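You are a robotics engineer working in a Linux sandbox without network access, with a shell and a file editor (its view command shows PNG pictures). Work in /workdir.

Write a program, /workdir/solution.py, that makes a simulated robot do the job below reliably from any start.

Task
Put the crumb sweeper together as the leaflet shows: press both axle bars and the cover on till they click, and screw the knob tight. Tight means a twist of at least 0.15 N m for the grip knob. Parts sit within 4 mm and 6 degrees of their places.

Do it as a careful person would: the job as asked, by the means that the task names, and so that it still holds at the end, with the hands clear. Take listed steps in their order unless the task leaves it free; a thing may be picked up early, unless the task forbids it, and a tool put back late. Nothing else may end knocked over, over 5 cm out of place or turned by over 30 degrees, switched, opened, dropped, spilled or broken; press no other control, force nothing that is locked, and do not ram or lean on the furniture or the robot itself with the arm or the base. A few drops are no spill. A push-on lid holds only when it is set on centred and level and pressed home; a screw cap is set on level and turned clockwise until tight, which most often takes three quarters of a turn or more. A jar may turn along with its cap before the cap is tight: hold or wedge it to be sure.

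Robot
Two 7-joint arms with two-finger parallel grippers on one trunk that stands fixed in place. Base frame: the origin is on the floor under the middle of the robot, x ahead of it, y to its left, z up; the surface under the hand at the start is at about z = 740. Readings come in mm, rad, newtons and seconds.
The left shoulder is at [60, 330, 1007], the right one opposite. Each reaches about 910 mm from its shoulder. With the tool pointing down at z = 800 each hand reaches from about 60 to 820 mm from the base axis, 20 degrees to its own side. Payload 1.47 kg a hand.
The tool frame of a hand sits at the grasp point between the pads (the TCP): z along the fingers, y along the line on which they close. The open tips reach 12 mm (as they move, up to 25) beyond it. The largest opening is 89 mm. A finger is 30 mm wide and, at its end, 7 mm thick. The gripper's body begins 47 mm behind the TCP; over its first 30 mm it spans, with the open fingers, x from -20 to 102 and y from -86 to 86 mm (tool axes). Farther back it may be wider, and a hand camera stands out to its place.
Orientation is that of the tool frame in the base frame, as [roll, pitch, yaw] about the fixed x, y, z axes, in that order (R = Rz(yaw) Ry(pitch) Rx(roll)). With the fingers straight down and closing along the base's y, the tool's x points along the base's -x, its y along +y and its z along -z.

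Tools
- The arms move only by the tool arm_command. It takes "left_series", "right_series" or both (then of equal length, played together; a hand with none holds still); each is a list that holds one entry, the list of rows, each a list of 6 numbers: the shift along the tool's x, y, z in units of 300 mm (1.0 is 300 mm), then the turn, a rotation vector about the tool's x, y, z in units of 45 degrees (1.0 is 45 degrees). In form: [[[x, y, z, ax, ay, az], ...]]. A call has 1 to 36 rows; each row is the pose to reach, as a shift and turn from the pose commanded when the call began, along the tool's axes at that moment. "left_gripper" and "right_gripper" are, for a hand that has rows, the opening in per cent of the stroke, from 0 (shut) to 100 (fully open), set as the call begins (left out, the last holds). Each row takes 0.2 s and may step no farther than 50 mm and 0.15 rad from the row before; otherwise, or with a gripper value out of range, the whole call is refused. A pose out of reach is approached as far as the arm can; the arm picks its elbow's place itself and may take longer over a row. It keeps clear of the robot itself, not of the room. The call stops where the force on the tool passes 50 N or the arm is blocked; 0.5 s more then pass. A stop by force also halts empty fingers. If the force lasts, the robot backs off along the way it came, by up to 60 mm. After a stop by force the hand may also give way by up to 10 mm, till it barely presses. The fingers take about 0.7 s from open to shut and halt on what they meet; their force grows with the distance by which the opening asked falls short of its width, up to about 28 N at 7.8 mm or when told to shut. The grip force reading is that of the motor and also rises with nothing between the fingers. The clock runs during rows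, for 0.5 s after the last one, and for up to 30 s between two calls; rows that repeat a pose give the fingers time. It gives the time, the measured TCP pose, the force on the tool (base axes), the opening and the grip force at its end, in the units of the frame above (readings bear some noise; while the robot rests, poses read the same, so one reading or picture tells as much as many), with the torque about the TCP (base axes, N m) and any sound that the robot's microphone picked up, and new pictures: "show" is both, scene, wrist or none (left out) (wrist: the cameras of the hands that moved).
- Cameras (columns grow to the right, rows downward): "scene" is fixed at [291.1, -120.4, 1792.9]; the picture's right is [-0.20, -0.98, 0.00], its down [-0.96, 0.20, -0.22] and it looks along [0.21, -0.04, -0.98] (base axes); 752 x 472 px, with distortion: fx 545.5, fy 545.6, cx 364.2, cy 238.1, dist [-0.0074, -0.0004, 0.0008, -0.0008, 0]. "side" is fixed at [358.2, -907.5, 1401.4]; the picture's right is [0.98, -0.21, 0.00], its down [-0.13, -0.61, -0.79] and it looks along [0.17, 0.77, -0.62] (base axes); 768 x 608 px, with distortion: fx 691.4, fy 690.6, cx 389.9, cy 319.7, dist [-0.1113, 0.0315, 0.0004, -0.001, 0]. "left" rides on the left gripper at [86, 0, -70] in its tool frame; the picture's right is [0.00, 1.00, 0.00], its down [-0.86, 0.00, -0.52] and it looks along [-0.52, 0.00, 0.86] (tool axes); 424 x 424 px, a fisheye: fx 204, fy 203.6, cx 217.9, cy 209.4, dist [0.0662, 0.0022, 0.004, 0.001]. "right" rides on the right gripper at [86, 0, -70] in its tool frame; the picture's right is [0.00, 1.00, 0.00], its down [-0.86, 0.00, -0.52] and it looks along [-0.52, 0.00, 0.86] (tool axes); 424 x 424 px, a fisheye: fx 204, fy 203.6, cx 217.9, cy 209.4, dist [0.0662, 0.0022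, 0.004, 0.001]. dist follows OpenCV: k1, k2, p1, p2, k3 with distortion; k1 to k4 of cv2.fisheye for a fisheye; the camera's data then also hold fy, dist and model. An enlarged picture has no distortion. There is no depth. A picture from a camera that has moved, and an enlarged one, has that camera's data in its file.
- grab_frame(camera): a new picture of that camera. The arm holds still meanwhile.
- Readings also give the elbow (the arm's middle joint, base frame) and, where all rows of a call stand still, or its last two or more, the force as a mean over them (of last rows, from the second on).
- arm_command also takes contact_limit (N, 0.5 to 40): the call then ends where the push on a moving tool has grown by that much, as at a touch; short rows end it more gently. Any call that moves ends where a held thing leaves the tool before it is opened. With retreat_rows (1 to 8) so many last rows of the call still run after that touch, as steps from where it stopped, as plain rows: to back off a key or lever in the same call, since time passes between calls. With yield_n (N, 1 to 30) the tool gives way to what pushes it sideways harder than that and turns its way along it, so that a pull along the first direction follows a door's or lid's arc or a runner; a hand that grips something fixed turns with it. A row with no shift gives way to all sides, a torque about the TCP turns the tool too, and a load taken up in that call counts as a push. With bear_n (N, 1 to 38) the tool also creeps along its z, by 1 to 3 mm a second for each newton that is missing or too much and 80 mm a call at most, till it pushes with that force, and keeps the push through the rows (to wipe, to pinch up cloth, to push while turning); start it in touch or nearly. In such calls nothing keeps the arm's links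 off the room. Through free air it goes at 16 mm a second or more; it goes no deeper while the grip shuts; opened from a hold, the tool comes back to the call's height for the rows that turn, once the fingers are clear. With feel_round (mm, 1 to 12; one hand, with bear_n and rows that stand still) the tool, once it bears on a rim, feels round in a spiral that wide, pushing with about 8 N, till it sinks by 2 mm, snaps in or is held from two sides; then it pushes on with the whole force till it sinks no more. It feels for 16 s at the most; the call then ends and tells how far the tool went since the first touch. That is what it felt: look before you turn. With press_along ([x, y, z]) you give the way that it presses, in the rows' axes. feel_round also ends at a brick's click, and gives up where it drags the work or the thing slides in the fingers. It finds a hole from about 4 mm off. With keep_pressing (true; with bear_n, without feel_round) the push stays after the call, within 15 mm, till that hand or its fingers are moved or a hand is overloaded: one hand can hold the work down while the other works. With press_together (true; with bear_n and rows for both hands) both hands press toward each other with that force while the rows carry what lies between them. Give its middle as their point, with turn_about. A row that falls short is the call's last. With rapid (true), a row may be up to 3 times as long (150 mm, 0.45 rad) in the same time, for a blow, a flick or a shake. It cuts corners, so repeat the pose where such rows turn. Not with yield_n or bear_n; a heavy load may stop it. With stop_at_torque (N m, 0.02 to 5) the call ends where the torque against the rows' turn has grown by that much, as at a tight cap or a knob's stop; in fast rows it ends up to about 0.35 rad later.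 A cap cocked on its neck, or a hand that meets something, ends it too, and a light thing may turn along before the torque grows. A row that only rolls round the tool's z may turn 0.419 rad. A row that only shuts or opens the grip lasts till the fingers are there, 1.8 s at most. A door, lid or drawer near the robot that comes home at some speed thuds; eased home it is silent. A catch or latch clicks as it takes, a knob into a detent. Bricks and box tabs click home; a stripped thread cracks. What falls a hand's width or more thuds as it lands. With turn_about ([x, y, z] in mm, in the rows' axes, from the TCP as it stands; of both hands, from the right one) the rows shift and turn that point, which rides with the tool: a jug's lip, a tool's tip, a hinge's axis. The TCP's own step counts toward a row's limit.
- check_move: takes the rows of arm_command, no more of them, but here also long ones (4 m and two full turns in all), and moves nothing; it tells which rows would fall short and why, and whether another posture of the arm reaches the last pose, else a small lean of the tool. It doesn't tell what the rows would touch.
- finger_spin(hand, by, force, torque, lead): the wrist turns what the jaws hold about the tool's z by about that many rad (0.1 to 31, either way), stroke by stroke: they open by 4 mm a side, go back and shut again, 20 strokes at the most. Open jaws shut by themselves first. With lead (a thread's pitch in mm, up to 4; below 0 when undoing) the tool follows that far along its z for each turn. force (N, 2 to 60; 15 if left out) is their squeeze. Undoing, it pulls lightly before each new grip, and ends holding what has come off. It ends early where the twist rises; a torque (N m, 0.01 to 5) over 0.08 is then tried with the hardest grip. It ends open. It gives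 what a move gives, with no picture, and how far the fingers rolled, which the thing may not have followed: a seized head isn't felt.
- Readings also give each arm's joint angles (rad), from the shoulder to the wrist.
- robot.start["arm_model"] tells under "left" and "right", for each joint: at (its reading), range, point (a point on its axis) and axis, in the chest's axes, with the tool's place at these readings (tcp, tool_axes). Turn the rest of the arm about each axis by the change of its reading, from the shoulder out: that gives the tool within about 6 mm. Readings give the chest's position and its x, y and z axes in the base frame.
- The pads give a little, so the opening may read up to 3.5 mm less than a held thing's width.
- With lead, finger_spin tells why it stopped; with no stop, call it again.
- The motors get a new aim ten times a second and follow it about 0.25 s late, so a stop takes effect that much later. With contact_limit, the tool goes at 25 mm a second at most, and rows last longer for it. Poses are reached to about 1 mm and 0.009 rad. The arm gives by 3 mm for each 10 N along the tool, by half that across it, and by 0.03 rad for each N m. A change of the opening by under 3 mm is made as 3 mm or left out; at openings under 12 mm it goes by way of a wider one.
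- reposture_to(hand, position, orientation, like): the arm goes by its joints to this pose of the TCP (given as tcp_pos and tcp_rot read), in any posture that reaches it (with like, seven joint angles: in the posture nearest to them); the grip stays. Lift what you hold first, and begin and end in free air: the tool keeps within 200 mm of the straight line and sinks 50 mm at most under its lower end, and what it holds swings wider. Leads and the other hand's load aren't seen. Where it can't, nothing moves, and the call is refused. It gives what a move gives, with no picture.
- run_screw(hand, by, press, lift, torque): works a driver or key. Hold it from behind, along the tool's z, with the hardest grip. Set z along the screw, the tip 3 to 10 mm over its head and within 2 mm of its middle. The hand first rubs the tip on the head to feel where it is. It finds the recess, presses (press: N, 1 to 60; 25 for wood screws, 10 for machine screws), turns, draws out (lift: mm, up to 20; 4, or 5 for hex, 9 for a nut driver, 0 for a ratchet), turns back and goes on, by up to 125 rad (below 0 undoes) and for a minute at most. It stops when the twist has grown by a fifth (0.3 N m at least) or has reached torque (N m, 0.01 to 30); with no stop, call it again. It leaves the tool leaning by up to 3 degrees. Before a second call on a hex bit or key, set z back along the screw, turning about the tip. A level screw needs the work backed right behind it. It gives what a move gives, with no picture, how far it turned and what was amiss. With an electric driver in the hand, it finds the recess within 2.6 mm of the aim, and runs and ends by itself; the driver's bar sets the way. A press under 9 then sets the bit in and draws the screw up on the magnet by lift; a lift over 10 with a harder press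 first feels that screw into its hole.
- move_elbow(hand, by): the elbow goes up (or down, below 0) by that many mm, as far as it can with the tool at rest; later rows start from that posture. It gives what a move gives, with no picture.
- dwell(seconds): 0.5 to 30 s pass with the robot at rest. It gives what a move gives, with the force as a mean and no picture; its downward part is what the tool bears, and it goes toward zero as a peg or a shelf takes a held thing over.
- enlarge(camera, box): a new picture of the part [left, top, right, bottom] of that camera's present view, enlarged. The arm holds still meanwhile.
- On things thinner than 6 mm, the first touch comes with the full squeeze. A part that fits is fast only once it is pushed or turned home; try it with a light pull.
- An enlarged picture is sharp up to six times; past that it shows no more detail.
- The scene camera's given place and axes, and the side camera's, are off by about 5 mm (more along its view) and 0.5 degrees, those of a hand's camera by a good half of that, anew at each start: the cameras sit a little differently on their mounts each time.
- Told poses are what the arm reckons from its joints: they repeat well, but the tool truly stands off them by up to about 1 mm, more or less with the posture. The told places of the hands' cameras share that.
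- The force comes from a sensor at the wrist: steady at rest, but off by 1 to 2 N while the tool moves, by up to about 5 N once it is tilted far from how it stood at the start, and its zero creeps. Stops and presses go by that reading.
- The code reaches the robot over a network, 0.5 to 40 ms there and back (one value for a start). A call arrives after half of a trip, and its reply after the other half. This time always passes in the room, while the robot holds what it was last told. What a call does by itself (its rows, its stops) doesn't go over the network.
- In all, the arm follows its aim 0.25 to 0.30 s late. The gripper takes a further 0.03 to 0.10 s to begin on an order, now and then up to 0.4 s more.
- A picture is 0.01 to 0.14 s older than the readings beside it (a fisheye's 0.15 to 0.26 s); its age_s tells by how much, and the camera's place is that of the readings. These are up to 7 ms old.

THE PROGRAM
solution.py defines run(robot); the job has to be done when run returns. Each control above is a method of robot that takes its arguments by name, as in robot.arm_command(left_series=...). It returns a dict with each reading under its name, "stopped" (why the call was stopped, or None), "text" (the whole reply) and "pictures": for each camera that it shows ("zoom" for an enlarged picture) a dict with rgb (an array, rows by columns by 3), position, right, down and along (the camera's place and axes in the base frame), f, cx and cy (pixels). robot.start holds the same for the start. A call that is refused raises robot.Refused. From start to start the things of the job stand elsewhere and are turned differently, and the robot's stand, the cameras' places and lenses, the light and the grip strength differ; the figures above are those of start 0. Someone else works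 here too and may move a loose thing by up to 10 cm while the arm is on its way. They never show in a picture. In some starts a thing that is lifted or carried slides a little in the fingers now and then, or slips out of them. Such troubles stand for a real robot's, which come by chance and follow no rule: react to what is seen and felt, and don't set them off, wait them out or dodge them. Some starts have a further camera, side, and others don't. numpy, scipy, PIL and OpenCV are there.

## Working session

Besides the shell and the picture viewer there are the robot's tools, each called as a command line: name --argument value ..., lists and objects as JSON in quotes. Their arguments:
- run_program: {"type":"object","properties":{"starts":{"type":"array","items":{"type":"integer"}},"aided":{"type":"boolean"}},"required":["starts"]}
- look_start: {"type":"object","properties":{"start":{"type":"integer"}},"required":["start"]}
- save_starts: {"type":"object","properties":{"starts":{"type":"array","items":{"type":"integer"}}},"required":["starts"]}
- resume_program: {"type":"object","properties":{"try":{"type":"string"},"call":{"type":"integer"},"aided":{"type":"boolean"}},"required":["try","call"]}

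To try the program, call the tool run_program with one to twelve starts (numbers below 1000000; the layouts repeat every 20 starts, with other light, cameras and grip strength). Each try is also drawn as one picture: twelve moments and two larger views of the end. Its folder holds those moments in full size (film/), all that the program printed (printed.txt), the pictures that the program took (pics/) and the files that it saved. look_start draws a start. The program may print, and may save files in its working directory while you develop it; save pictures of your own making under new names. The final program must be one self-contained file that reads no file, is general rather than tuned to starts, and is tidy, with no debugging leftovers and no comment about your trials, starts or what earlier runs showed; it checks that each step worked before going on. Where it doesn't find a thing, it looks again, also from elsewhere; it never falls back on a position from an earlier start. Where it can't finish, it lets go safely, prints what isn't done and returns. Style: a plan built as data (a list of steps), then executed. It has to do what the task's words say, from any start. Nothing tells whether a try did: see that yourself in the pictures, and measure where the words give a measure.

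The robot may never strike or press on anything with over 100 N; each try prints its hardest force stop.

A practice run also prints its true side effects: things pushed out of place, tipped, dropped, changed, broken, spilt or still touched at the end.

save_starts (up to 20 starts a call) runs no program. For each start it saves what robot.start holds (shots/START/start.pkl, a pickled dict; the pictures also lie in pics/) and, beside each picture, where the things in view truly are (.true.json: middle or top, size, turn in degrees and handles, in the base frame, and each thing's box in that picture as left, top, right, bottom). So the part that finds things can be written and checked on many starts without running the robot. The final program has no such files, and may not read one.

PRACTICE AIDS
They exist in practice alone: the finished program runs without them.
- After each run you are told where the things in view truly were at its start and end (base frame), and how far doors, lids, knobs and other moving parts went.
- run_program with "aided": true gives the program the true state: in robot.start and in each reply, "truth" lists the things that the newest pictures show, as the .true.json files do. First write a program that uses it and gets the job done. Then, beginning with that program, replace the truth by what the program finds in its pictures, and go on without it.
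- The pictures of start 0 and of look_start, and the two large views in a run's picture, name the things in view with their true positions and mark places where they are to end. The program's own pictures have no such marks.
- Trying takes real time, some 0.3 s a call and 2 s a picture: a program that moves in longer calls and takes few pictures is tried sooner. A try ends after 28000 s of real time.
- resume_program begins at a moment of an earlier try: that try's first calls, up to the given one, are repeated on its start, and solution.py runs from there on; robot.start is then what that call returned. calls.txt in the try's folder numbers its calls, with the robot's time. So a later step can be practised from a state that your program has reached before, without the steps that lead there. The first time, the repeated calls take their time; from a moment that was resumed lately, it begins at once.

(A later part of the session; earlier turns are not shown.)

```bash
cd /workdir; cat src/h_skills.py
```

```text
# ---------------------------------------------------------------- taking a part up

def leaning(hand, point, lean):
    """The tilt about a point that brings the wrist nearer to the shoulder."""
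    away = unit((point - SHOULDERS[hand.side]) * (1, 1, 0))
    return pose(point, lean * np.cross(away, EZ)) @ pose(-point)


def grasp_pose(hand, kind, P, lean=0.0):
    """The tool's pose for gripping a part at P."""
    T = leaning(hand, (P @ kind.tips)[:3, 3], lean) @ P @ inverse(kind.grip())
    corners = np.array([(x, s * (kind.width / 2 + 14), tip_reach(kind.width)) for x in (-13, 13) for s in SIDES])
    return raised(T, max(0, hand.table_z + 2 - carry(T, corners)[:, 2].min()))


def seat_poses(bench, kind, seat):
    return [bench.chassis @ seat @ turn for turn in kind.turns()]


def seat_strain(bench, hand, kind, seat):
    return min(bench.strain(hand, P @ inverse(kind.grip())) for P in seat_poses(bench, kind, seat))


def choose_grasp(bench, things, seat):
    """The easiest grasp; it is `direct` if the same hand can go on to the seat with it."""
    options = []
    for thing, hand, lean in itertools.product(things, bench.hands, (0, 0.15, 0.3, 0.45)):
        onward = math.inf if lean else seat_strain(bench, hand, thing.kind, seat)
        for turn in thing.kind.turns():
            P = thing.pose @ turn
            cost = bench.strain(hand, grasp_pose(hand, thing.kind, P, lean)) + min(onward, 300) + 400 * lean
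            options.append((cost + 40 * (hand is not bench.active), hand, thing, P, lean, onward < math.inf))
    cost, *grasp = min(options, key=lambda option: option[0])
    if cost == math.inf:
        bench.loose = []
        raise Setback(f"the {things[0].kind.name} is out of reach")
    return grasp


def fit_on_table(hand, view, kind, P, span, others):
    """Fit a part that lies flat on the table within `span` of P."""
    P = flat(*P[:2, 3], hand.table_z + kind.rest, yaw_of(P))
    rough = search(view, kind.solids, P, (span, span, 0, 0, 0, span / 120 if kind.period else 0), others)
    return refine(view, kind.solids, rough, LEVEL, others)


def sight(bench, hand, kind, P, span):
    """Measure a part that should lie near P; it is looked for all round if it is not there."""
    view = hand.look(calibrate=True)
    fit = fit_on_table(hand, view, kind, P, span, bench.bodies_near(P))
    if fit.support > (0.4 if norm((fit.pose - P)[:2, 3]) < 1.5 else 0.55):
        return levelled(fit.pose)
    bench.spot(PlanView(view), [kind])
    raise Setback(f"the {kind.name} is not where it was")


def check_hold(hand):
    """A part that slips is either gone or hangs lower, by a piece of another width."""
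    kind, grip, width, origin = hand.held
    if abs(hand.opening - width) > 3:
        hand.play([hand.aim] * 2)  # the fingers may still be closing
        hand.held = Held(kind, pose(15 * EZ) @ grip, hand.opening, origin) if hand.opening > 2 else None
        raise Setback(f"the {kind.name} has slipped")


def measure_held(bench, hand, view):
    """See how far the held part has sunk in the fingers, a bar has swung or the cover has spun; returns its body."""
    kind, others, T = hand.held.kind, bench.bodies_near(hand.pose), hand.pose @ hand.held.grip
    swing, spin = 0.12 * (kind is BAR), 0.22 * (kind is COVER)
    rough = search(view, kind.solids, raised(T, -3), (0, 0, 4, 0, swing, spin), others)
    sigma = np.array([0.15, 0.15, 2, 0.001, 0.001 + swing / 4, 0.003 + spin / 8])
    fit = refine(view, kind.solids, rough, sigma, others)
    if fit.support > 0.4:
        hand.held = hand.held._replace(grip=inverse(hand.pose) @ fit.pose)
    return kind.solids, hand.pose @ hand.held.grip


def approach(bench, hand, T, opening):
    bench.use(hand)
    if not hand.travel(T, TRAVEL_HEIGHT, opening):
        raise Setback("the arm did not get where it was sent")


def narrow_enough(bench, kind, T):
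    """The opening with which the fingers go round a part, but not onto its neighbours."""
    tips = np.array([(x, s * (kind.width / 2 + 16), 25) for x in (-16, 0, 16) for s in SIDES])
    return kind.width + (18 if bench.clearance(carry(T, tips)) > 12 and kind.width < 60 else 8)


def grasp(hand, kind, P, T):
    """From over a part at P, go down to the tool pose T, grip and lift it."""
    opening = hand.opening
    if hand.lower(hand.aim[2, 3] - T[2, 3], step=4) and hand.pose[2, 3] > T[2, 3] + 3:
        raise Setback(f"the fingers met something at the {kind.name}")
    hand.grip(0)
    if abs(hand.opening - kind.width) > 4:
        hand.grip(opening)
        raise Setback(f"the fingers have missed the {kind.name}")
    hand.held = Held(kind, squared(kind, inverse(hand.pose) @ P), hand.opening, P)
    hand.go(raised(hand.aim, 20), step=10)
    check_hold(hand)


def pick(bench, hand, kind, P, lean=0.0):
    approach(bench, hand, raised(grasp_pose(hand, kind, P, lean), 50), min(kind.width + 18, 80))
    P = sight(bench, hand, kind, P, 24)
    T, above = grasp_pose(hand, kind, P, lean), kind.high[2] - kind.tips[2, 3] + 8
    hand.go(raised(T, above), narrow_enough(bench, kind, T))
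    P = sight(bench, hand, kind, P, 6)
    T = grasp_pose(hand, kind, P, lean)
    hand.go(raised(T, above - 4), rest=0)
    grasp(hand, kind, P, T)


def squared(kind, grip):
    """The pose in the hand once the flat pads have centred and squared the part."""
    tips = grip @ kind.tips
    pitch = math.atan(-tips[2, 0] / tips[0, 0])
    spin = yaw_of(tips) if kind is COVER else math.pi * (tips[0, 0] < 0)
    return pose((tips[0, 3], 0, tips[2, 3]), (0, pitch, 0)) @ flat(0, 0, 0, spin) @ FINGERS_DOWN @ inverse(kind.tips)


def underside(kind, P):
    return min(carry(P, solid.corners)[:, 2].min() for solid in kind.solids)


def convey(hand, T):
    """Carry the held part, low over the others, to the tool pose T."""
    hanging = hand.pose[2, 3] - underside(hand.held.kind, hand.pose @ hand.held.grip)
    there = hand.travel(T, TABLE_Z + 52 + hanging)
    check_hold(hand)
    if not there:
        raise Setback("the arm did not get where it was sent")


def release(hand, lift=0.0):
    if lift or hand.force[2] > 2:
        hand.rise(lift)
    hand.grip(max(14, hand.opening + 6))
    hand.held = None
    hand.rise(35, -hand.aim[:3, 2])


def set_down(hand, P):
    """Put the held part down by touch at P."""
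    convey(hand, raised(P @ inverse(hand.held.grip), 25))
    hand.lower(min(50, headroom(hand.aim) - 6))
    check_hold(hand)
    release(hand)


def set_aside(bench, hand, next_grasp=lambda P: 0):
    """Put the held part down on a bare piece of table, else where it came from; returns it."""
    kind, grip, _, P = hand.held
    if bench.chassis is not None:
        P = bench.free_spot(kind, lambda P: bench.strain(hand, P @ inverse(grip)) + next_grasp(P))
    set_down(hand, P)
    return Thing(kind, P)


def shove(bench, hand, start, end):
    """Push along the table with the shut fingers."""
    approach(bench, hand, raised(start, 45), 0)
    if not hand.lower(45):
        hand.go(end, step=5, contact_limit=6)
    hand.rise(45)


def draw_nearer(bench):
    """Pull the sweeper some way toward the robot; the hand leans to reach behind it."""
    hand = min(bench.hands, key=lambda hand: norm(bench.chassis[:3, 3] - SHOULDERS[hand.side]))
    line = flat(*bench.chassis[:2, 3], hand.table_z + 9, bearing(hand.side, bench.chassis))
    edge = next(x for x in itertools.count() if bench.sweeper.gap(bench.chassis, carry(line, x * EX)) > 0)
    start, end = (leaning(hand, carry(line, x * EX), 0.45) @ line @ flat(x, 0, tip_reach(0)) @ FINGERS_DOWN
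                  for x in (edge + 45, edge))
    if bench.strain(hand, start) == math.inf:
        raise Setback("the sweeper is out of reach")
    shove(bench, hand, start, end)


def find_chassis(bench, step=None):
    bench.survey([CHASSIS])
    if bench.chassis is None:
        raise Setback("the chassis is not to be seen")


def reach_seat(bench, kind, seat):
    """Make sure that the sweeper's place is known and that a hand can work at this seat."""
    if bench.chassis is None:
        find_chassis(bench)
    if min(seat_strain(bench, hand, kind, seat) for hand in bench.hands) == math.inf:
        draw_nearer(bench)
        bench.chassis = None
        raise Setback("the sweeper had to be drawn nearer")


def fetch(bench, kind, seat):
    """Get a part of this kind into a hand that can take it to its seat."""
    for _ in range(3):
        reach_seat(bench, kind, seat)
        if bench.missing(kind) and not recover(bench, kind):
            bench.survey([CHASSIS, kind])
        things = [thing for thing in bench.loose if thing.kind is kind]
        if bench.chassis is None or not things:
            raise Setback(f"the {CHASSIS.name if things else kind.name} is not to be seen")
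        hand, thing, P, lean, direct = choose_grasp(bench, things, seat)
        bench.forget(thing)
        pick(bench, hand, kind, P, lean)
        if direct:
            return hand
        taker = min(bench.hands, key=lambda other: seat_strain(bench, other, kind, seat))
        bench.loose.append(set_aside(bench, hand, lambda P: min(
            bench.strain(taker, grasp_pose(taker, kind, P @ turn)) for turn in kind.turns())))
    raise Setback(f"no hand gets the {kind.name} to its place")


# ---------------------------------------------------------------- putting a part in its place

BETWEEN_RAILS = (AXLE, ROLLER, COMB, PAN)
NUDGES = [(0, 0), (0, 1), (0, -1), (1, 0), (-1, 0), (0, 0)]


def measure_sweeper(bench, hand, view, others, span):
    """Correct the sweeper's pose from a picture; only the parts that have no play are measured."""
    firm, rest = list(CHASSIS.solids), list(others)
    for kind, seat in bench.fitted:
        if kind in (BAR, COVER):
            firm += [solid.moved(seat) for solid in kind.solids]
        else:
            rest.append((kind.solids, bench.chassis @ seat))
    T = flat(*bench.chassis[:2, 3], hand.table_z, yaw_of(bench.chassis))
    T = search(view, bench.sweeper.solids, T, (span, span, 0, 0, 0, span / 200), others)
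    rest = [(solids, T @ inverse(bench.chassis) @ U) for solids, U in rest[len(others):]] + list(others)
    fit = refine(view, firm, T, np.array([3, 3, 0.3, 0.002, 0.002, 0.05]), rest)
    if fit.support < 0.5:
        return False
    bench.chassis = fit.pose
    hand.table_z += 0.4 * (fit.pose[2, 3] - hand.table_z)
    return True


def put_in(bench, step):
    """Fetch a part and lower it into its seat by touch; returns the hand, which still holds it."""
    hand = fetch(bench, step.kind, step.seat)
    seat = step.seat @ min(step.kind.turns(), key=lambda turn: bench.strain(
        hand, bench.chassis @ step.seat @ turn @ inverse(hand.held.grip)))
    shift = np.zeros(3)

    def goal(height):
        return raised(levelled(bench.chassis @ seat @ pose(shift)), height) @ inverse(hand.held.grip)

    def measure(span):
        check_hold(hand)
        view = hand.look()
        return measure_sweeper(bench, hand, view, [measure_held(bench, hand, view)], span)

    convey(hand, pose(bench.chassis[:3, :3] @ step.peek(seat)) @ goal(42))
    if not measure(24):
        bench.chassis = None
        raise Setback("the sweeper is not where it was")
    hand.go(goal(42), rest=0)
    for nudge in NUDGES:
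        hand.go(goal(step.entry), step=12)
        measure(3)
        hand.settle(goal(step.entry))
        hand.lower(step.entry + 3)
        contact = hand.bear(5)
        check_hold(hand)
        part = hand.pose @ hand.held.grip
        height = part[2, 3] - (bench.chassis @ seat)[2, 3]
        if height < step.home:
            return hand
        along = carry(inverse(part), contact)[0]
        if step.kind in BETWEEN_RAILS and abs(along) > 18:
            shift = np.array([shift[0] - np.sign(along), 0, 0])
        else:
            shift = np.array([*nudge, 0])
        hand.rise(max(4, step.entry - height))
    raise Setback(f"the {step.kind.name} does not go into its place")


def lay_in(bench, step):
    hand = put_in(bench, step)
    release(hand, step.slack)
    view, before = hand.look(), bench.sweeper.solids
    bench.build(bench.fitted + [Thing(step.kind, step.seat)])
    measure_sweeper(bench, hand, view, [], 4)
    solids, P, others = step.kind.solids, bench.chassis @ step.seat, [(before, bench.chassis)]
    fit = refine(view, solids, search(view, solids, P, (2.5, 2, 0, 0, 0, 0), others),
                 np.array([1.5, 1.5, 0.3, 0.005, 0.005, 0.02]), others, prior=P)
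    if fit.support < 0.4 or PlanView(view).agreement(solids, fit.pose, others) < 0.2:
        raise Undone(f"the {step.kind.name} did not stay in its place")


# ---------------------------------------------------------------- making parts fast

COVER_SEAT, KNOB_SEAT = flat(0, 0, 15.7), flat(0, 0, 48.2)
HOLD_DOWN, SNUG, TIGHT = 17.0, 0.15, 0.25


def hover(bench, hand, seat, tips, opening):
    """Bring the empty hand over a part on the sweeper; returns the tool's pose with the tips at `tips`."""
    def goal():
        turns = [levelled(bench.chassis @ seat @ tips) @ flat(0, 0, tip_reach(opening), yaw) @ FINGERS_DOWN
                 for yaw in (0, math.pi)]
        return min(turns, key=lambda T: abs(wrap(yaw_of(T) - yaw_of(hand.aim))))

    bench.use(hand)
    if norm((goal() - hand.aim)[:2, 3]) > 40:
        approach(bench, hand, raised(goal(), 35), opening)
        if not measure_sweeper(bench, hand, hand.look(), [], 24):
            bench.chassis = None
            raise Setback("the sweeper is not where it was")
    hand.go(raised(goal(), 35), opening, rest=3)
    hand.go(raised(goal(), 20), rest=1)
    return goal()


def handy(bench, step):
    """The hand that is to work on a part in its seat."""
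    reach_seat(bench, step.kind, step.seat)
    return min(bench.hands, key=lambda hand: seat_strain(bench, hand, step.kind, step.seat)
               + 1000 * (hand is not bench.active))


def press_home(bench, step):
    """Press with the shut fingers on the middle of a bar, or beside the cover's boss, until it clicks."""
    hand = handy(bench, step)
    spots = [flat(0, 0, 10)] if step.kind is BAR else [flat(34 * s, 0, 17.4, QUARTER) for s in SIDES]
    tips = min(spots, key=lambda spot: norm((bench.chassis @ spot)[:3, 3] - SHOULDERS[hand.side]))
    T = hover(bench, hand, step.seat, tips, 0)
    hand.go(raised(T, 9), step=10)
    hand.heard.clear()
    hand.lower(14)
    hand.bear(5)
    if abs(hand.pose[2, 3] - T[2, 3] - 1) < 3.5:
        for force in (14, 22, 29, 35):
            if not hand.heard:
                hand.bear(force, rows=6)
    hand.rise(35)
    if hand.heard[-1:] == ["pop"]:
        raise Setback(f"the {step.kind.name} has come loose again")
    if not hand.heard:
        if step.kind is BAR:
            bench.overturned = BAR  # a bar looks the same upside down, but does not click that way
        raise Undone(f"the {step.kind.name} does not click")


def run_down(hand, angle):
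    """Turn the held knob clockwise until its twist begins to rise; tells whether it did.
    The push keeps the sweeper from turning along."""
    hand.bear(HOLD_DOWN, rows=4)
    return "torque" in str(hand.roll(angle, 0.15, bear_n=HOLD_DOWN, stop_at_torque=SNUG))


def turn_tight(hand, angle):
    """Turn the held knob on in small steps, pushing ever harder; tells whether it then bears the tightening twist."""
    idle = hand.torque[2]
    hand.bear(HOLD_DOWN, rows=4)
    for count in range(min(10, int(angle / 0.08))):
        hand.roll(0.08, 0.04, bear_n=HOLD_DOWN + count)
        if hand.torque[2] - idle > TIGHT:
            return True
    return False


def widest_sweep(bench, hand, T):
    """The turn from which the hand at T can twist clockwise farthest, and how far."""
    pace = 0.2
    turns = wrist_turn(hand.side, T) - np.arange(2.2, -2.3, -pace)
    free = [bench.strain(hand, T @ flat(0, 0, 0, turn)) < math.inf for turn in turns]
    runs = [list(run) for ok, run in itertools.groupby(range(len(turns)), free.__getitem__) if ok]
    if not runs:
        raise Setback("there is no room to turn the knob")
    run = max(runs, key=len)
    return turns[run[0]], pace * (len(run) - 1)


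def start_thread(bench, step):
    hand = put_in(bench, step)
    run_down(hand, 0.6)
    release(hand)
    bench.build(bench.fitted + [Thing(KNOB, step.seat)])


def knob_height(bench, hand):
    """Measure the sweeper and how far the knob stands over its last place; None if it isn't there."""
    view = hand.look()
    if not any(measure_sweeper(bench, hand, view, [], span) for span in (6, 30)):
        bench.chassis = None
        raise Setback("the sweeper is not where it was")
    P, others = bench.chassis @ KNOB_SEAT, [(COVER.solids, bench.chassis @ COVER_SEAT)]
    rough = search(view, KNOB.solids, raised(P, 4), (0, 0, 7, 0, 0, 0), others)
    fit = refine(view, KNOB.solids, rough, np.array([0.2, 0.2, 5, 0.005, 0.005, 1e-5]), others)
    if fit.support < 0.5:
        raise Undone("the knob is not on its stud")
    return fit.pose[2, 3] - P[2, 3]


def tighten(bench, step):
    hand = handy(bench, step)
    opening, snug = KNOB.width + 12, False
    anchor = hover(bench, hand, step.seat, KNOB.tips, opening)
    for _ in range(24):
        height = knob_height(bench, hand)
        T = flat(*raised(bench.chassis @ step.seat, height)[:3, 3], yaw_of(hand.aim)) @ inverse(KNOB.grip())
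        back, sweep = widest_sweep(bench, hand, T)
        hand.go(T, opening, step=15, rest=0)
        hand.roll(back, 0.4)
        hand.settle(T @ flat(0, 0, 0, back))
        hand.grip(0)
        if abs(hand.opening - KNOB.width) > 3:
            hand.grip(opening)
            raise Setback("the fingers have missed the knob")
        hand.go(flat(*(anchor - T)[:2, 3], 0) @ hand.aim, step=2, rest=0)
        tight = snug and turn_tight(hand, sweep)
        snug = not snug and run_down(hand, sweep)
        hand.rise(0)
        hand.grip(opening)
        if tight:
            hand.rise(20)
            if knob_height(bench, hand) < 2.5:
                return
    raise Setback("the knob does not get tight")
```

```bash
cd /workdir; cat src/h_strays.py src/i_plan.py; cat dx.py
```

```text
# ---------------------------------------------------------------- a part that has been dropped

Guess = namedtuple("Guess", "score support thing")
SCORE = operator.attrgetter("score")
ANYHOW = np.array([3, 3, 3, 0.15, 0.15, 0.15])
# A part that has rolled over is turned back by its ends: their span, and how far in the fingers may go.
ENDS = {COMB.name: (70, 0), PAN.name: (70, 6), KNOB.name: (43.5, 6)}


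def measure_neighbours(bench, hand, view, spot, radius):
    """Correct the poses of what lies round a spot, which the fixed cameras give only roughly."""
    if bench.sweeper.gap(bench.chassis, spot[:3, 3]) < radius:
        measure_sweeper(bench, hand, view, [], 20)
    for number, thing in enumerate(bench.loose):
        if thing.kind.gap(thing.pose, spot[:3, 3]) < radius:
            fit = fit_on_table(hand, view, *thing, 12, bench.bodies_near(thing.pose, but=thing))
            if fit.support > 0.6:
                bench.loose[number] = Thing(thing.kind, levelled(fit.pose))


def look_round(bench, kind, spot):
    """Views of a spot from both sides; none if no hand gets there."""
    options, views = [], []
    for hand, turn, lean in itertools.product(bench.hands, kind.turns(), (0, 0.45)):
        over = leaning(hand, spot[:3, 3], lean) @ spot @ turn @ FINGERS_DOWN
        poses = [over @ flat(-40, 60 * side, -120) for side in SIDES]
        options.append((sum(bench.strain(hand, T) for T in poses) + 400 * lean, hand, poses))
    cost, hand, poses = min(options, key=lambda option: option[0])
    for T in poses if cost < math.inf else []:
        approach(bench, hand, T, 40)
        views.append(hand.look(calibrate=True))
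        if kind is not COVER:
            measure_neighbours(bench, hand, views[-1], spot, max(70, kind.high[0] + 30))
    return views


def triangulate(kind, views, patches):
    """The rough pose in space of something that shows as these patches in two views."""
    rays = [unit(patch[:3, 3] - view.eye) for view, patch in zip(views, patches)]
    depths = np.linalg.lstsq(np.c_[rays[0], -rays[1]], views[1].eye - views[0].eye, rcond=None)[0]
    middle = np.mean([view.eye + depth * ray for view, depth, ray in zip(views, depths, rays)], 0)
    along = unit(np.cross(*[np.cross(ray, patch[:3, 0]) for ray, patch in zip(rays, patches)]))
    x, y, z = along if kind.period and abs(along[2]) < 0.6 else patches[0][:3, 0]
    return flat(*middle, math.atan2(y, x)) @ pose(turn=(0, -math.asin(z), 0))


def room_round(bench, kind, P):
    return bench.clearance(kind.outline(P))


def size_up(bench, kind, views, spot):
    """Which way up the part at a spot lies, and where exactly; None if the views show no such part."""
    others, span = bench.bodies_near(spot), (max(14, 0.6 * kind.high[0]), max(14, 0.4 * kind.high[1]), 0, 0, 0, 0.3)
    ways = [(kind, np.eye(4))] + list(itertools.product(ROLLED_OVER.get(kind, []), kind.turns()))

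    def distance(patch):
        return norm((patch - spot)[:2, 3])

    def fitted(lying, T, sigma):
        T, fits = search(views[0], lying.solids, T, span, others), []
        for view in views * 3:
            fits.append(refine(view, lying.solids, T, sigma, others))
            T = fits[-1].pose
        score = sum(fit.count * (2 * fit.support - 1) + 100 * view.likeness(lying, T, others)
                    for view, fit in zip(views, fits[-2:]))
        rarity = 200 * (1 - T[2, 2]) + 60 * (lying.roll == math.pi)
        return Guess(score - rarity, (fits[-1].support + fits[-2].support) / 2, Thing(lying, T))

    def on_table(T):
        return [fitted(lying, flat(*T[:2, 3], bench.active.table_z + lying.rest, yaw_of(T)) @ turn, LEVEL)
                for lying, turn in ways]

    patches = [min(PlanView(view).patches(kind, others, 4), key=distance, default=None) for view in views]
    patches = [patch for patch in patches if patch is not None and distance(patch) < 60]
    guesses = on_table((patches or [spot])[0])
    if len(patches) == 2:
        rough = triangulate(kind, views, patches)
        free = max((fitted(lying, rough @ turn @ pose(-lying.middle), ANYHOW) for lying, turn in ways), key=SCORE)
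        if room_round(bench, *free.thing) > 3:
            guesses += on_table(flat(*carry(free.thing.pose, free.thing.kind.middle), yaw_of(rough)))
        else:
            guesses.append(free)
    best = max(guesses, key=SCORE)
    return best.thing if best.support > 0.5 else None


def find_stray(bench, kind):
    """Look closely at each spot on the table that may be the missing part, until one is."""
    for plan in bench.overviews():
        patches = plan.patches(kind, [(thing.kind.solids, thing.pose) for thing in bench.things()], 10)
        spots = [patch for patch in patches if bench.overhang([patch[:3, 3]]) < EDGE_MARGIN + 30]
        for spot in spots or plan.find(kind, bench.open_table()):
            views = look_round(bench, kind, spot)
            thing = views and size_up(bench, kind, views, spot)
            if thing:
                return thing
    return None


def roomiest_grasp(bench, thing):
    """The grasp on a part as it lies at which the fingers get deepest, and by how much they fall short."""
    kind, P = thing
    others, options = bench.bodies_near(P, but=thing), []
    feelers = [(x, y, 0) for x in np.linspace(-15, 15, 7) for y in (2, 7, 12)] + [(x, 18.5, -11.8) for x in (-8, 0, 8)]
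    feelers = np.vstack([(np.array(feelers) + (0, kind.width / 2, tip_reach(kind.width))) * (1, s, 1) for s in SIDES])
    slides = [0] if kind is COVER else np.linspace(-1, 1, 7) * max(0, kind.high[0] - 35)
    yaws = (0, math.pi) if kind.period else np.arange(8) * QUARTER / 2
    for hand, yaw, slide, lean in itertools.product(bench.hands, yaws, slides, (0, 0.3)):
        T = grasp_pose(hand, kind, P @ flat(slide, 0, 0, yaw), lean)
        points = carry(T, feelers)
        short = max(0, (heights(others, points) + 1 - points[:, 2]).max())
        T = raised(T, short)
        cost = bench.strain(hand, T) + 30 * short + 4 * max(0, 50 - headroom(T)) + abs(slide) + 400 * lean
        options.append((cost + 40 * (hand is not bench.active), hand, T, short))
    cost, *best = min(options, key=lambda option: option[0])
    if cost == math.inf:
        raise Setback(f"the {kind.name} is out of reach")
    return best


def take_up(bench, hand, thing, T):
    approach(bench, hand, raised(T, 50), thing.kind.width + 8)
    hand.go(raised(T, thing.kind.high[2] - thing.kind.tips[2, 3] + 12), rest=0)
    grasp(hand, *thing, T)


def move_neighbour(bench, stray):
    """Set the nearest loose part aside from one that is hemmed in; tells whether there was one."""
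    gaps = [thing.kind.gap(thing.pose, stray.kind.outline(stray.pose)).min() for thing in bench.loose]
    if min(gaps, default=math.inf) > 35:
        return False
    neighbour = bench.loose[np.argmin(gaps)]
    bench.loose.append(stray)
    try:
        hand, T, _ = roomiest_grasp(bench, neighbour)
        take_up(bench, hand, neighbour, T)
        bench.forget(neighbour)
        bench.loose.append(set_aside(bench, hand))
    finally:
        bench.forget(stray)
    return True


def push_clear(bench, kind, P, all_the_way):
    """Push a hemmed-in part along its length toward where it has room; tells whether there was a way."""
    options, blade = [], np.array([(x, y, 0) for x in np.linspace(-16, 16, 5) for y in (-14, 0, 14)])
    for hand, turn, yaw, aside, way in itertools.product(bench.hands, (0, math.pi), (QUARTER, -QUARTER),
                                                         (0, -10, 10, -13, 13), range(30, 151, 30)):
        U = levelled(P) @ flat(0, 0, 0, turn)
        path = [flat(*carry(U, np.array([x - kind.high[0] - 18, aside, 0]))[:2], hand.table_z + 3 + tip_reach(0),
                     yaw_of(U) + yaw) @ FINGERS_DOWN for x in np.linspace(0, way + 11, 8)]
        ahead = carry(U, np.outer(np.linspace(0, way, 12) + kind.high[0], EX))
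        swept = np.vstack([ahead, *[carry(T, blade) for T in path]])
        if bench.clearance(swept) > 1 and bench.overhang(ahead[-1:]) < 20:
            room = bench.clearance(carry(U @ flat(way, 0, 0), blade)) + 14 - kind.width / 2
            cost = bench.strain(hand, path[0]) + bench.strain(hand, path[-1]) + abs(aside)
            if room > 20 or not all_the_way:
                options.append((cost + (way if all_the_way else -way), hand, path))
    cost, hand, path = min(options, key=lambda option: option[0], default=(math.inf, None, None))
    if cost == math.inf:
        return False
    shove(bench, hand, path[0], path[-1])
    return True


def righting(lying):
    """How a part that has rolled over is gripped, and how it is then turned back.
    The hand leans far over to grip its ends; a bar is gripped as ever and tipped out of the fingers."""
    if lying.name not in ENDS:
        return lying, pose(turn=(-0.85, 0, 0))
    span, depth = ENDS[lying.name]
    spot = (0, depth + 4, -2) if lying is KNOB_ON_ITS_HEAD else (0, depth, 0)
    tips = pose(spot, (1.08, 0, 0)) @ flat(0, 0, 0, QUARTER)
    return Kind(lying.name, lying.solids, span, tips, lying.rest, lying.period), pose(turn=(-1.47, 0, 0))


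def stand_up(bench, hand, kind):
    """Lay the held part down where the hand can swing round it, and turn it back a quarter at a time."""
    stages = [righting(hand.held.kind)]
    if hand.held.kind.roll in (0, math.pi):
        stages.append(righting(ROLLED_OVER[kind][0]))
    outline = (HAND_CORNERS[:, None] + HAND_CORNERS).reshape(-1, 3) / 2

    def awkwardness(P):
        gripped, back = stages[0]
        poses = [U @ inverse(gripped.grip()) for U in (P, P @ back)]
        corners = np.vstack([carry(T, outline) for T in poses])
        room = bench.clearance(corners[corners[:, 2] < TABLE_Z + 55])
        # The hand has to lean across the line of the forearm, or the wrist would pass through straight.
        ahead = bearing(hand.side, P @ FINGERS_DOWN)
        askew = 600 * abs(wrap(yaw_of(P) - ahead, math.pi)) + 200 * abs(ahead)
        return sum(bench.strain(hand, T) for T in poses) + 40 * max(0, 35 - room) + askew

    def ways(P):
        return [P @ turn for turn in stages[0][0].turns()]

    P = min(ways(set_aside(bench, hand, lambda P: min(map(awkwardness, ways(P)))).pose), key=awkwardness)
    for gripped, back in stages:
        pick(bench, hand, gripped, P)
        P = hand.held.origin
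        set_down(hand, raised(P @ back, hand.table_z - underside(gripped, P @ back)))


def recover(bench, kind):
    """Bring a missing part to stand free and upright on the table; tells whether it now does."""
    for _ in range(8):
        thing = find_stray(bench, kind)
        if thing is None:
            break
        room, upright = room_round(bench, *thing), thing.kind is kind and kind is not bench.overturned
        if upright and room > 20:
            bench.loose.append(thing)
            return True
        hand, T, short = roomiest_grasp(bench, thing)
        if short > 3 and underside(*thing) < TABLE_Z + 4:
            if push_clear(bench, *thing, True) or move_neighbour(bench, thing) or push_clear(bench, *thing, False):
                continue
        take_up(bench, hand, thing, T)
        if upright or room <= 3:
            set_aside(bench, hand)
        else:
            bench.overturned = None
            stand_up(bench, hand, kind)
    return False


# ---------------------------------------------------------------- the plan

# seat: the part's pose in the chassis's axes. entry: how far over it the part is still free.
# home: how near to it the part must sink. slack: how far it is lifted to free the fingers.
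Step = namedtuple("Step", "action kind seat entry home slack peek", defaults=(None, 0, 0, 0, lambda seat: 0 * EZ))


def beside_bar(seat):
    return -0.6 * seat[1, 3] * EY


def behind_cover(seat):
    return -55 * (seat @ COVER.tips)[:3, 0]


PLAN = [
    Step(find_chassis, CHASSIS),
    Step(lay_in, AXLE, flat(77, 0, 9.1, QUARTER), 23, 6, 3),
    Step(lay_in, AXLE, flat(-77, 0, 9.1, QUARTER), 23, 6, 3),
    Step(lay_in, ROLLER, flat(19, 0, 12.3, QUARTER), 23, 5, 2),
    Step(lay_in, ROLLER, flat(-19, 0, 12.3, QUARTER), 23, 5, 2),
    Step(lay_in, COMB, flat(0, 0, 6.4, QUARTER), 17, 4.5, 2),
    Step(lay_in, PAN, flat(49, 0, 3, QUARTER), 27, 3.5, 3),
    Step(lay_in, PAN, flat(-49, 0, 3, QUARTER), 27, 3.5, 3),
    Step(lay_in, BAR, flat(0, 41, 20), 11, 5, peek=beside_bar),
    Step(press_home, BAR, flat(0, 41, 20)),
    Step(lay_in, BAR, flat(0, -41, 20), 11, 5, peek=beside_bar),
    Step(press_home, BAR, flat(0, -41, 20)),
    Step(lay_in, COVER, COVER_SEAT, 19, 3.5, peek=behind_cover),
    Step(press_home, COVER, COVER_SEAT),
    Step(start_thread, KNOB, KNOB_SEAT, 16, 10),
    Step(tighten, KNOB, KNOB_SEAT),
]
VERBS = {find_chassis: "find", lay_in: "put in", press_home: "press home", start_thread: "set on", tighten: "tighten"}
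ATTEMPTS = 9


def wording(step):
    return f"{VERBS[step.action]} the {step.kind.name}"


def free_hand(bench):
    """Get the working hand empty and clear of the table."""
    hand = bench.active
    if hand is not None:
        hand.rise(30)
        if hand.held:
            set_aside(bench, hand)


def withdraw(bench):
    """Take both arms away; a part that cannot be taken to a bare place is put down where it is."""
    hand = bench.active
    with contextlib.suppress(Setback, bench.robot.Refused):
        if hand is not None and hand.held:
            free_hand(bench)
    with contextlib.suppress(Setback, bench.robot.Refused):
        if hand is not None and hand.held:
            hand.lower(headroom(hand.aim) - 6)
            release(hand)
        bench.use(None)


def run(robot):
    placing = [number for number, step in enumerate(PLAN) if step.action in (lay_in, start_thread)]
    bench = Bench(robot, [PLAN[number].kind for number in placing])
    number, setbacks, troubled = 0, [0] * len(PLAN), False
    while number < len(PLAN) and setbacks[number] < ATTEMPTS:
        step = PLAN[number]
        try:
            if troubled:
                free_hand(bench)
            step.action(bench, step)
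            number, troubled = number + 1, False
        except (Setback, robot.Refused) as trouble:
            print(f"{wording(step)}: {trouble}")
            setbacks[number] += 1
            troubled = True
            if isinstance(trouble, Undone):
                bench.build(bench.fitted[:-1])
                number = placing[len(bench.fitted)]
    withdraw(bench)
    left = [wording(step) for step in PLAN[number:]]
    print("Not done: " + ", ".join(left) if left else "The sweeper is put together and its knob is tight.")

import pickle,sys,time
np.set_printoptions(precision=2,suppress=True,linewidth=190)
_LOG=[None]; _N=[0]; _B=[None]
def log(*a):
    if _LOG[0] is None: _LOG[0]=open('log.txt','w',buffering=1)
    print(*a,file=_LOG[0])
def ps(T): return '[%.2f %.2f %.2f] yaw %.2f tilt %.2f'%(*T[:3,3],math.degrees(yaw_of(T)),math.degrees(math.acos(min(1,abs(T[2,2])))))
def tool(x,y,z,yawdeg,lean=0): return flat(x,y,z,math.radians(yawdeg))@FINGERS_DOWN@pose(turn=(0,math.radians(lean),0))
def _who(d=2):
    f=sys._getframe(d); out=[]
    while f and len(out)<3:
        if f.f_code.co_name not in('play','go','<lambda>','_call','_refine','call','_travel','_bear','_survey'): out.append(f.f_code.co_name)
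        f=f.f_back
    return '<'.join(out)
class _Robot:
    def __init__(s,r): s._r=r; s.start=r.start; s.Refused=r.Refused
    def __getattr__(s,name):
        def _call(**k):
            try: R=getattr(s._r,name)(**k)
            except s.Refused as e: log('REFUSED',name,e); raise
            _N[0]+=1
            if name=='grab_frame':
                p=dict(R['pictures'][k['camera']]); b=_B[0]
                for h in (b.hands if b else []):
                    if h.side==k['camera']: p.update(tcp=h.pose,open=h.opening,mount=h.mount,table_z=h.table_z,held=h.held and (h.held.kind.name,h.held.grip))
                if b: p.update(chassis=b.chassis,fitted=[(t.kind.name,t.pose) for t in b.fitted],loose=[(t.kind.name,t.pose) for t in b.loose],leaflet=b.leaflet)
                pickle.dump(p,open('c%03d.pkl'%_N[0],'wb')); log('#%d pic'%_N[0],k['camera'],_who())
            else:
                side=k.get('hand') or ('left' if 'left_series' in k else 'right')
                extra=[(q[:130],R[q]) for q in R if not q.startswith(('left','right','chest','stops so')) and q not in('stopped','text','time','pictures','truth')]
                T=np.eye(4); T[:3,:3]=Rotation.from_euler('xyz',R[side+'_tcp_rot']).as_matrix(); T[:3,3]=R[side+'_tcp_pos']
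                log('#%d %.0fs'%(_N[0],R['time']),_who(),side[0],ps(T),'F',np.array(R[side+'_contact_force']),'T',np.array(R[side+'_torque']),'o',R[side+'_opening'],'q7 %.2f'%R[side+'_joint angles'][6],*[('STOP '+a[11:18]+str(b)[:(0 if 'as much as' in str(b) else 150)] if a.startswith('stopped') else '%s: %s'%(a,b)) for a,b in extra])
            if 'truth' in R and name=='grab_frame': s.truth=R['truth']
            return R
        return _call
_r0=refine
def _refine(view,solids,T,sigma,others=(),prior=None):
    f=_r0(view,solids,T,sigma,others,prior); w=_who(); b=_B[0]; P=f.pose
    if w.startswith('measure_held'): P=inverse(b.active.held.kind.grip())@inverse(b.active.pose)@P
    if w.startswith(('lay_in','knob_height')): P=inverse(b.chassis)@P
    if not w.startswith(('find','fitted')): log('      fit',w.split('<')[0],ps(P),'sup %.2f n %d'%(f.support,f.count))
    return f
refine=_refine
_i0=Bench.__init__
def _init(s,*a): _i0(s,*a); _B[0]=s
Bench.__init__=_init
_s0=Bench.survey
def _survey(s,*a):
    _s0(s,*a); log('SURVEY',None if s.chassis is None else ps(s.chassis),[(t.kind.name.split()[-1],*map(int,t.pose[:2,3])) for t in s.loose])
Bench.survey=_survey
_S0=Setback.__init__
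def _sb(s,*a): _S0(s,*a); log('SETBACK',*a)
Setback.__init__=_sb
_p0=pick
def pick(bench,hand,kind,P,lean=0):
    log('== PICK',kind.name,hand.side,'lean',lean); return _p0(bench,hand,kind,P,lean)
_b0=Hand.bear
def _bear(s,*a,**k):
    c=_b0(s,*a,**k); b=_B[0]
    if s.held and b.chassis is not None:
        P=s.pose@s.held.grip; log('      BEAR',s.held.kind.name,ps(inverse(b.chassis)@P),'contact',carry(inverse(P),c)[:2])
    return c
Hand.bear=_bear
_a0=PlanView.agreement
def _agree(s,*a):
    r=_a0(s,*a); log('      AGREE %.2f'%r); return r
PlanView.agreement=_agree
_run0=run
def run(robot):
    t=time.time(); _run0(_Robot(robot)); log('END real %.0f s'%(time.time()-t))
_NAME={AXLE.name:'wheel',ROLLER.name:'roller',COMB.name:'comb',PAN.name:'pan',BAR.name:'bar',COVER.name:'cover',KNOB.name:'knob'}
_su0=size_up
def size_up(bench,kind,views,rough):
    t=_su0(bench,kind,views,rough); tr=[q for q in getattr(bench.robot,'__dict__',{}).get('truth',[]) if _NAME[kind.name] in q['name']]
    tr=min(tr,key=lambda q:norm(np.array(q['centre'])-rough[:3,3]),default=None)
    log('STRAY',kind.name,t and ('up' if t.kind is kind else 'rolled%d'%ROLLED_OVER[kind].index(t.kind),ps(t.pose@pose(t.kind.middle)),'room %.0f'%room_round(bench,*t)),'truth',tr and (tr['centre'],tr['tilt']))
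    return t
_t0=Hand.travel
def _travel(s,T,*a):
    r=_t0(s,T,*a); off=inverse(T)@s.pose
    if norm(off[:3,3])>3: log('SHORT',norm(off[:3,3]),r)
    return r
Hand.travel=_travel
_pc0=push_clear
def push_clear(*a):
    r=_pc0(*a); log('PUSHED',r); return r
```

```bash
cd /workdir; grep -n "STOP\|SETBACK\|DROPPED\|STRAY\|PICK" runs/041_start112/log.txt | tail -40 | cut -c1-330; echo; grep -n "STOP" runs/036_start219/log.txt | grep -v "lower\|roll" | cut -c1-400 | tail
```

```text
201:#133 218s lower<put_in<lay_in r [536.80 -181.40 784.80] yaw 4.81 tilt 0.02 F [0.1 0.1 0.5] T [-0.04 -0.01 -0.01] o 26.8 q7 0.66 STOP row 13 
211:== PICK crumb pan right lean 0.3
223:#148 241s lower<set_down<set_aside r [436.10 -4.50 781.80] yaw 44.69 tilt 17.13 F [0.1 0.2 0.6] T [-0.04  0.01 -0.02] o 27.1 q7 0.69 STOP row 12 
226:== PICK crumb pan right lean 0
247:#165 264s lower<put_in<lay_in r [545.80 -278.70 785.00] yaw 4.87 tilt 0.24 F [-0.2  0.2  0.5] T [-0.03  0.   -0.01] o 26.8 q7 0.45 STOP row 13 
257:== PICK axle bar right lean 0
278:#185 290s lower<put_in<lay_in r [502.70 -255.70 795.70] yaw 95.11 tilt 0.41 F [ 0.   0.2 -0.1] T [-0.04 -0.01 -0.01] o 10.0 q7 -0.89 STOP row 4 (
291:#194 301s lower<press_home<run r [500.80 -233.90 796.20] yaw 95.00 tilt 0.19 F [-0.3  0.1  0.3] T [-0.05 -0.04 -0.01] o 0.0 q7 -0.84 STOP row 5 (
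296:== PICK axle bar right lean 0
317:#213 333s lower<put_in<lay_in r [586.30 -247.70 792.80] yaw 94.88 tilt 1.44 F [-0.3  0.1 -0.2] T [ 0.   -0.03 -0.02] o 10.0 q7 -1.84 STOP row 7 (
330:#222 344s lower<press_home<run r [584.80 -226.30 796.00] yaw 94.71 tilt 0.29 F [-0.1  0.4  0.3] T [-0.05 -0.03 -0.01] o 0.0 q7 -1.76 STOP row 5 (
335:== PICK cover right lean 0
356:#241 376s lower<put_in<lay_in r [544.30 -227.00 800.90] yaw 5.21 tilt 0.12 F [0.1 0.1 0.2] T [ 0.   -0.04 -0.01] o 34.0 q7 -0.37 STOP row 9 (
369:#250 388s lower<press_home<run r [548.20 -261.50 800.00] yaw 4.87 tilt 0.12 F [-0.3  0.4  0.3] T [-0.04 -0.06 -0.01] o 0.0 q7 -0.44 STOP row 5 (
381:STRAY grip knob None truth None
387:STRAY grip knob ('up', '[505.72 -511.51 757.33] yaw 3.44 tilt 0.00', 'room 159') truth None
388:== PICK grip knob right lean 0
404:DROPPED 13 19 0.8
405:SETBACK injected
416:STRAY grip knob ('rolled2', '[420.37 -113.47 757.57] yaw -132.19 tilt 0.00', 'room 42') truth None
427:== PICK grip knob left lean 0
431:SETBACK the grip knob is not where it was
442:STRAY grip knob ('rolled2', '[638.95 271.55 757.55] yaw -89.70 tilt 0.01', 'room 374') truth None
448:#315 579s travel<convey<set_down l [648.30 256.30 825.70] yaw 88.01 tilt 76.79 F [2.4 2.5 1.6] T [ 0.09  0.07 -0.31] o 30.0 q7 0.78 STOP row 28 the force on the tool passed its limit at 79 N (the readings are from after the stop); the commanded pose is now the measured one
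450:SETBACK the arm did not get where it was sent
452:#317 585s travel<convey<set_down l [520.70 76.70 835.50] yaw 57.58 tilt 82.22 F [ 0.8  2.3 -0.2] T [-0.1   0.05  0.07] o 30.0 q7 0.76 STOP row 13 the force on the tool passed its limit at 50 N (the readings are from after the stop); the commanded pose is now the measured one
454:SETBACK the arm did not get where it was sent
456:#319 588s travel<convey<set_down l [488.90 24.60 836.00] yaw 42.11 tilt 82.02 F [ 1.4  1.1 -0.8] T [-0.13  0.12 -0.04] o 30.0 q7 0.79 STOP row 6 (the force on the tool passed its limit at 50 N (the readings are from after the stop); the commanded pose is now the measured one
458:SETBACK the arm did not get where it was sent
460:#321 592s travel<convey<set_down l [477.90 8.20 824.20] yaw 46.12 tilt 75.92 F [-1.9  1.7 -2.3] T [-0.25  0.17  0.2 ] o 30.0 q7 0.79 STOP row 7 (the force on the tool passed its limit at 71 N (the readings are from after the stop); the commanded pose is now the measured one
462:SETBACK the arm did not get where it was sent
464:#323 596s travel<convey<set_down l [478.80 8.80 825.10] yaw 46.07 tilt 76.49 F [ 0.1  2.2 -1. ] T [-0.16  0.08  0.19] o 30.0 q7 0.79 STOP row 6 (the force on the tool passed its limit at 77 N (the readings are from after the stop); the commanded pose is now the measured one
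466:SETBACK the arm did not get where it was sent
468:#325 600s travel<convey<set_down l [480.40 7.20 826.10] yaw 43.32 tilt 77.02 F [ 3.2 -1.  -0.7] T [-0.1   0.14 -0.24] o 30.0 q7 0.78 STOP row 6 (the force on the tool passed its limit at 78 N (the readings are from after the stop); the commanded pose is now the measured one
470:SETBACK the arm did not get where it was sent
472:#327 604s travel<convey<set_down l [479.60 5.20 825.70] yaw 42.28 tilt 76.74 F [ 1.8 -3.1  1.4] T [ 0.    0.06 -0.31] o 30.0 q7 0.78 STOP row 6 (the force on the tool passed its limit at 87 N (the readings are from after the stop); the commanded pose is now the measured one
474:SETBACK the arm did not get where it was sent
476:#329 608s travel<convey<set_down l [479.70 6.10 825.30] yaw 42.00 tilt 76.34 F [-3.   2.8 -2.6] T [-0.24  0.14  0.27] o 30.0 q7 0.78 STOP row 6 (the force on the tool passed its limit at 82 N (the readings are from after the stop); the commanded pose is now the measured one
478:SETBACK the arm did not get where it was sent
479:#330 608s lower<withdraw<run l [482.20 5.60 827.30] yaw 39.94 tilt 77.58 F [0.  2.5 2.4] T [0.32 0.01 0.16] o 30.0 q7 0.77 STOP row 1 (
grep: runs/036_start219/log.txt: No such file or directory
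```

```bash
cd /workdir; sed -n 395,450p runs/041_start112/log.txt | cut -c1-220; ls runs/036_start219 | head; grep -n -i "force" runs/036_start219/calls.txt | head -5; tail -5 runs/036_start219/printed.txt
```

```text
#271 432s pick<pick<fetch r [505.40 -511.60 803.30] yaw -42.63 tilt 0.07 F [-0.1  0.5 -0.1] T [-0.06 -0.03 -0.01] o 61.9 q7 0.70
#272 434s lower<grasp<pick r [505.80 -511.30 781.40] yaw -42.63 tilt 0.07 F [-0.3  0.7 -0.1] T [-0.1  -0.06 -0.01] o 61.9 q7 0.75
#273 435s grip<grasp<pick r [505.90 -511.40 781.60] yaw -42.28 tilt 0.12 F [-0.2  0.6 -0.2] T [-0.09 -0.03 -0.02] o 43.6 q7 0.75
#274 436s grasp<pick<pick r [505.90 -511.50 801.30] yaw -42.28 tilt 0.12 F [-0.1  0.7 -0.5] T [-0.11 -0.03 -0.02] o 43.6 q7 0.71
#275 440s fetch<put_in<start_thread r [536.60 -288.90 861.70] yaw -42.40 tilt 0.12 F [ 0.   0.3 -0.5] T [-0.06 -0.01 -0.01] o 43.6 q7 1.09
#276 442s fetch<put_in<start_thread r [536.80 -288.30 886.70] yaw -42.46 tilt 46.01 F [-0.4  0.4 -0.4] T [-0.04 -0.06 -0.02] o 43.6 q7 2.11
#277 443s grip<fetch<put_in r [536.80 -288.40 886.70] yaw -42.46 tilt 46.01 F [-0.2  0.4 -0.2] T [-0.04 -0.05 -0.03] o 70.3 q7 2.11
#278 444s rise<fetch<put_in r [536.90 -287.80 906.90] yaw -42.46 tilt 46.01 F [-0.3  0.4 -0.2] T [-0.06 -0.08 -0.03] o 70.3 q7 2.01
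#279 446s fetch<put_in<start_thread r [536.40 -287.80 907.40] yaw -42.28 tilt 0.31 F [-0.1  0.3 -0.1] T [-0.04 -0.02 -0.01] o 70.3 q7 0.91
DROPPED 13 19 0.8
SETBACK injected
#280 447s rise<free_hand<run r [536.10 -287.70 937.40] yaw -42.28 tilt 0.25 F [0.2 0.4 0. ] T [-0.06  0.01 -0.02] o 70.3 q7 0.87
#281 450s travel<park<use r [380.10 -520.20 1000.40] yaw -59.87 tilt 0.21 F [0.1 0.5 0. ] T [-0.07  0.01 -0.01] o 70.3 q7 0.38
#282 pic scene overviews<find_stray<recover
#283 pic side overviews<find_stray<recover
#284 455s travel<approach<look_round l [358.20 -132.50 868.30] yaw -42.80 tilt 0.24 F [-0.3  0.6  0.1] T [-0.1  -0.05 -0.01] o 39.6 q7 0.36
#285 pic left look<look_round<find_stray
      fit measure_sweeper [545.77 -227.26 740.04] yaw 94.77 tilt 0.05 sup 1.00 n 158
#286 458s travel<approach<look_round l [440.20 -45.00 869.10] yaw -42.80 tilt 0.24 F [-0.2  0.6  0.1] T [-0.11 -0.03 -0.01] o 39.6 q7 0.11
#287 pic left look<look_round<find_stray
      fit measure_sweeper [546.52 -226.88 740.00] yaw 95.21 tilt 0.01 sup 0.87 n 125
STRAY grip knob ('rolled2', '[420.37 -113.47 757.57] yaw -132.19 tilt 0.00', 'room 42') truth None
#288 486s travel<approach<take_up l [419.90 -113.10 839.20] yaw -42.28 tilt 0.15 F [-0.2  0.6  0.2] T [-0.08 -0.04 -0.01] o 36.4 q7 0.26
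#289 487s take_up<recover<fetch l [420.50 -113.10 811.60] yaw -42.28 tilt 0.15 F [-0.1  0.3  0.5] T [-0.07 -0.01  0.01] o 36.4 q7 0.27
#290 489s lower<grasp<take_up l [420.30 -113.40 789.70] yaw -42.28 tilt 0.15 F [0.  0.7 0. ] T [-0.11  0.    0.  ] o 36.4 q7 0.28
#291 490s grip<grasp<take_up l [420.30 -113.40 789.80] yaw -42.28 tilt 0.15 F [ 0.   0.6 -0.1] T [-0.08  0.01  0.  ] o 29.5 q7 0.28
#292 491s grasp<take_up<recover l [420.40 -113.00 809.50] yaw -42.28 tilt 0.15 F [-0.1  0.6 -0.5] T [-0.09 -0.02  0.  ] o 29.5 q7 0.27
#293 510s travel<convey<set_down l [639.90 223.90 808.20] yaw -89.73 tilt 43.60 F [1.3 1.9 0.7] T [-0.31  0.13  0.12] o 29.5 q7 -0.82
#294 512s lower<set_down<set_aside l [639.70 224.00 788.60] yaw -89.61 tilt 43.72 F [0.6 1.6 3.3] T [-0.2   0.17  0.13] o 29.5 q7 -0.81
#295 513s rise<release<set_down l [639.80 224.00 788.60] yaw -89.61 tilt 43.72 F [1.1 1.4 3.4] T [-0.21  0.19  0.15] o 29.5 q7 -0.81
#296 514s grip<release<set_down l [639.90 223.90 786.60] yaw -90.13 tilt 43.72 F [1.2 1.7 0.7] T [-0.25  0.12  0.12] o 35.5 q7 -0.81
#297 516s rise<release<set_down l [639.50 199.30 812.50] yaw -90.13 tilt 43.60 F [1.5 1.8 0.3] T [-0.23  0.15  0.15] o 35.5 q7 -0.82
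== PICK grip knob left lean 0
#298 520s travel<approach<pick l [639.90 250.50 816.90] yaw -89.67 tilt 61.76 F [ 0.4  1.3 -0.2] T [-0.12  0.03 -0.05] o 61.6 q7 -2.17
#299 pic left look<sight<pick
      fit fit_on_table [639.26 265.66 757.51] yaw 180.00 tilt 0.00 sup 0.27 n 62
SETBACK the grip knob is not where it was
#300 522s rise<free_hand<run l [640.30 250.80 847.60] yaw -89.67 tilt 61.71 F [ 0.1  1.5 -0.1] T [-0.14  0.01 -0.03] o 61.6 q7 -2.14
#301 529s travel<park<use l [379.30 519.60 1000.70] yaw 60.33 tilt 0.18 F [ 0.   0.8 -0.1] T [-0.12  0.01  0.  ] o 61.6 q7 0.08
#302 530s park<use<overviews l [379.30 519.60 1000.70] yaw 60.33 tilt 0.18 F [ 0.   0.5 -0.2] T [-0.08  0.    0.  ] o 61.6 q7 0.08
#303 532s park<use<overviews l [380.10 520.50 999.90] yaw 60.10 tilt 0.24 F [-0.1  0.6  0.2] T [-0.09 -0.01  0.  ] o 61.6 q7 0.54
#304 pic scene overviews<find_stray<recover
#305 pic side overviews<find_stray<recover
#306 536s travel<approach<look_round l [613.60 208.50 868.30] yaw 0.92 tilt 0.36 F [-0.1  0.5  0.1] T [-0.08 -0.01  0.01] o 39.6 q7 0.33
#307 pic left look<look_round<find_stray
#308 538s travel<approach<look_round l [611.90 328.30 869.00] yaw 0.80 tilt 0.36 F [0.  0.7 0.1] T [-0.11  0.    0.01] o 39.6 q7 0.09
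#309 pic left look<look_round<find_stray
STRAY grip knob ('rolled2', '[638.95 271.55 757.55] yaw -89.70 tilt 0.01', 'room 374') truth None
#310 557s travel<approach<take_up l [638.80 272.10 839.20] yaw 0.29 tilt 0.15 F [-0.3  0.8  0. ] T [-0.12 -0.05  0.  ] o 35.5 q7 0.19
#311 558s take_up<recover<fetch l [638.50 271.80 810.60] yaw 0.29 tilt 0.31 F [-0.3  0.3  0. ] T [-0.04 -0.03  0.  ] o 35.5 q7 0.20
#312 560s lower<grasp<take_up l [638.80 271.50 789.40] yaw 0.29 tilt 0.31 F [0.1 0.5 0.2] T [-0.08  0.01  0.  ] o 35.5 q7 0.21
#313 561s grip<grasp<take_up l [638.80 271.60 789.40] yaw 0.29 tilt 0.31 F [0.1 0.7 0.3] T [-0.11  0.    0.  ] o 30.0 q7 0.21
#314 563s grasp<take_up<recover l [638.80 272.00 810.20] yaw 0.29 tilt 0.31 F [-0.3  0.6 -0.4] T [-0.09 -0.05 -0.01] o 30.0 q7 0.20
#315 579s travel<convey<set_down l [648.30 256.30 825.70] yaw 88.01 tilt 76.79 F [2.4 2.5 1.6] T [ 0.09  0.07 -0.31] o 30.0 q7 0.78 STOP row 28 the force on the tool passed its limit at 79 N (the readings are from after 
SHORT 34.74558309841513 False
SETBACK the arm did not get where it was sent
calls.txt
film
film.png
pics
printed.txt
solution.py
set on the grip knob: the fingers have missed the grip knob
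set on the grip knob: the fingers have missed the grip knob
set on the grip knob: the fingers have missed the grip knob
set on the grip knob: the fingers have missed the grip knob
Not done: set on the grip knob, tighten the grip knob
```

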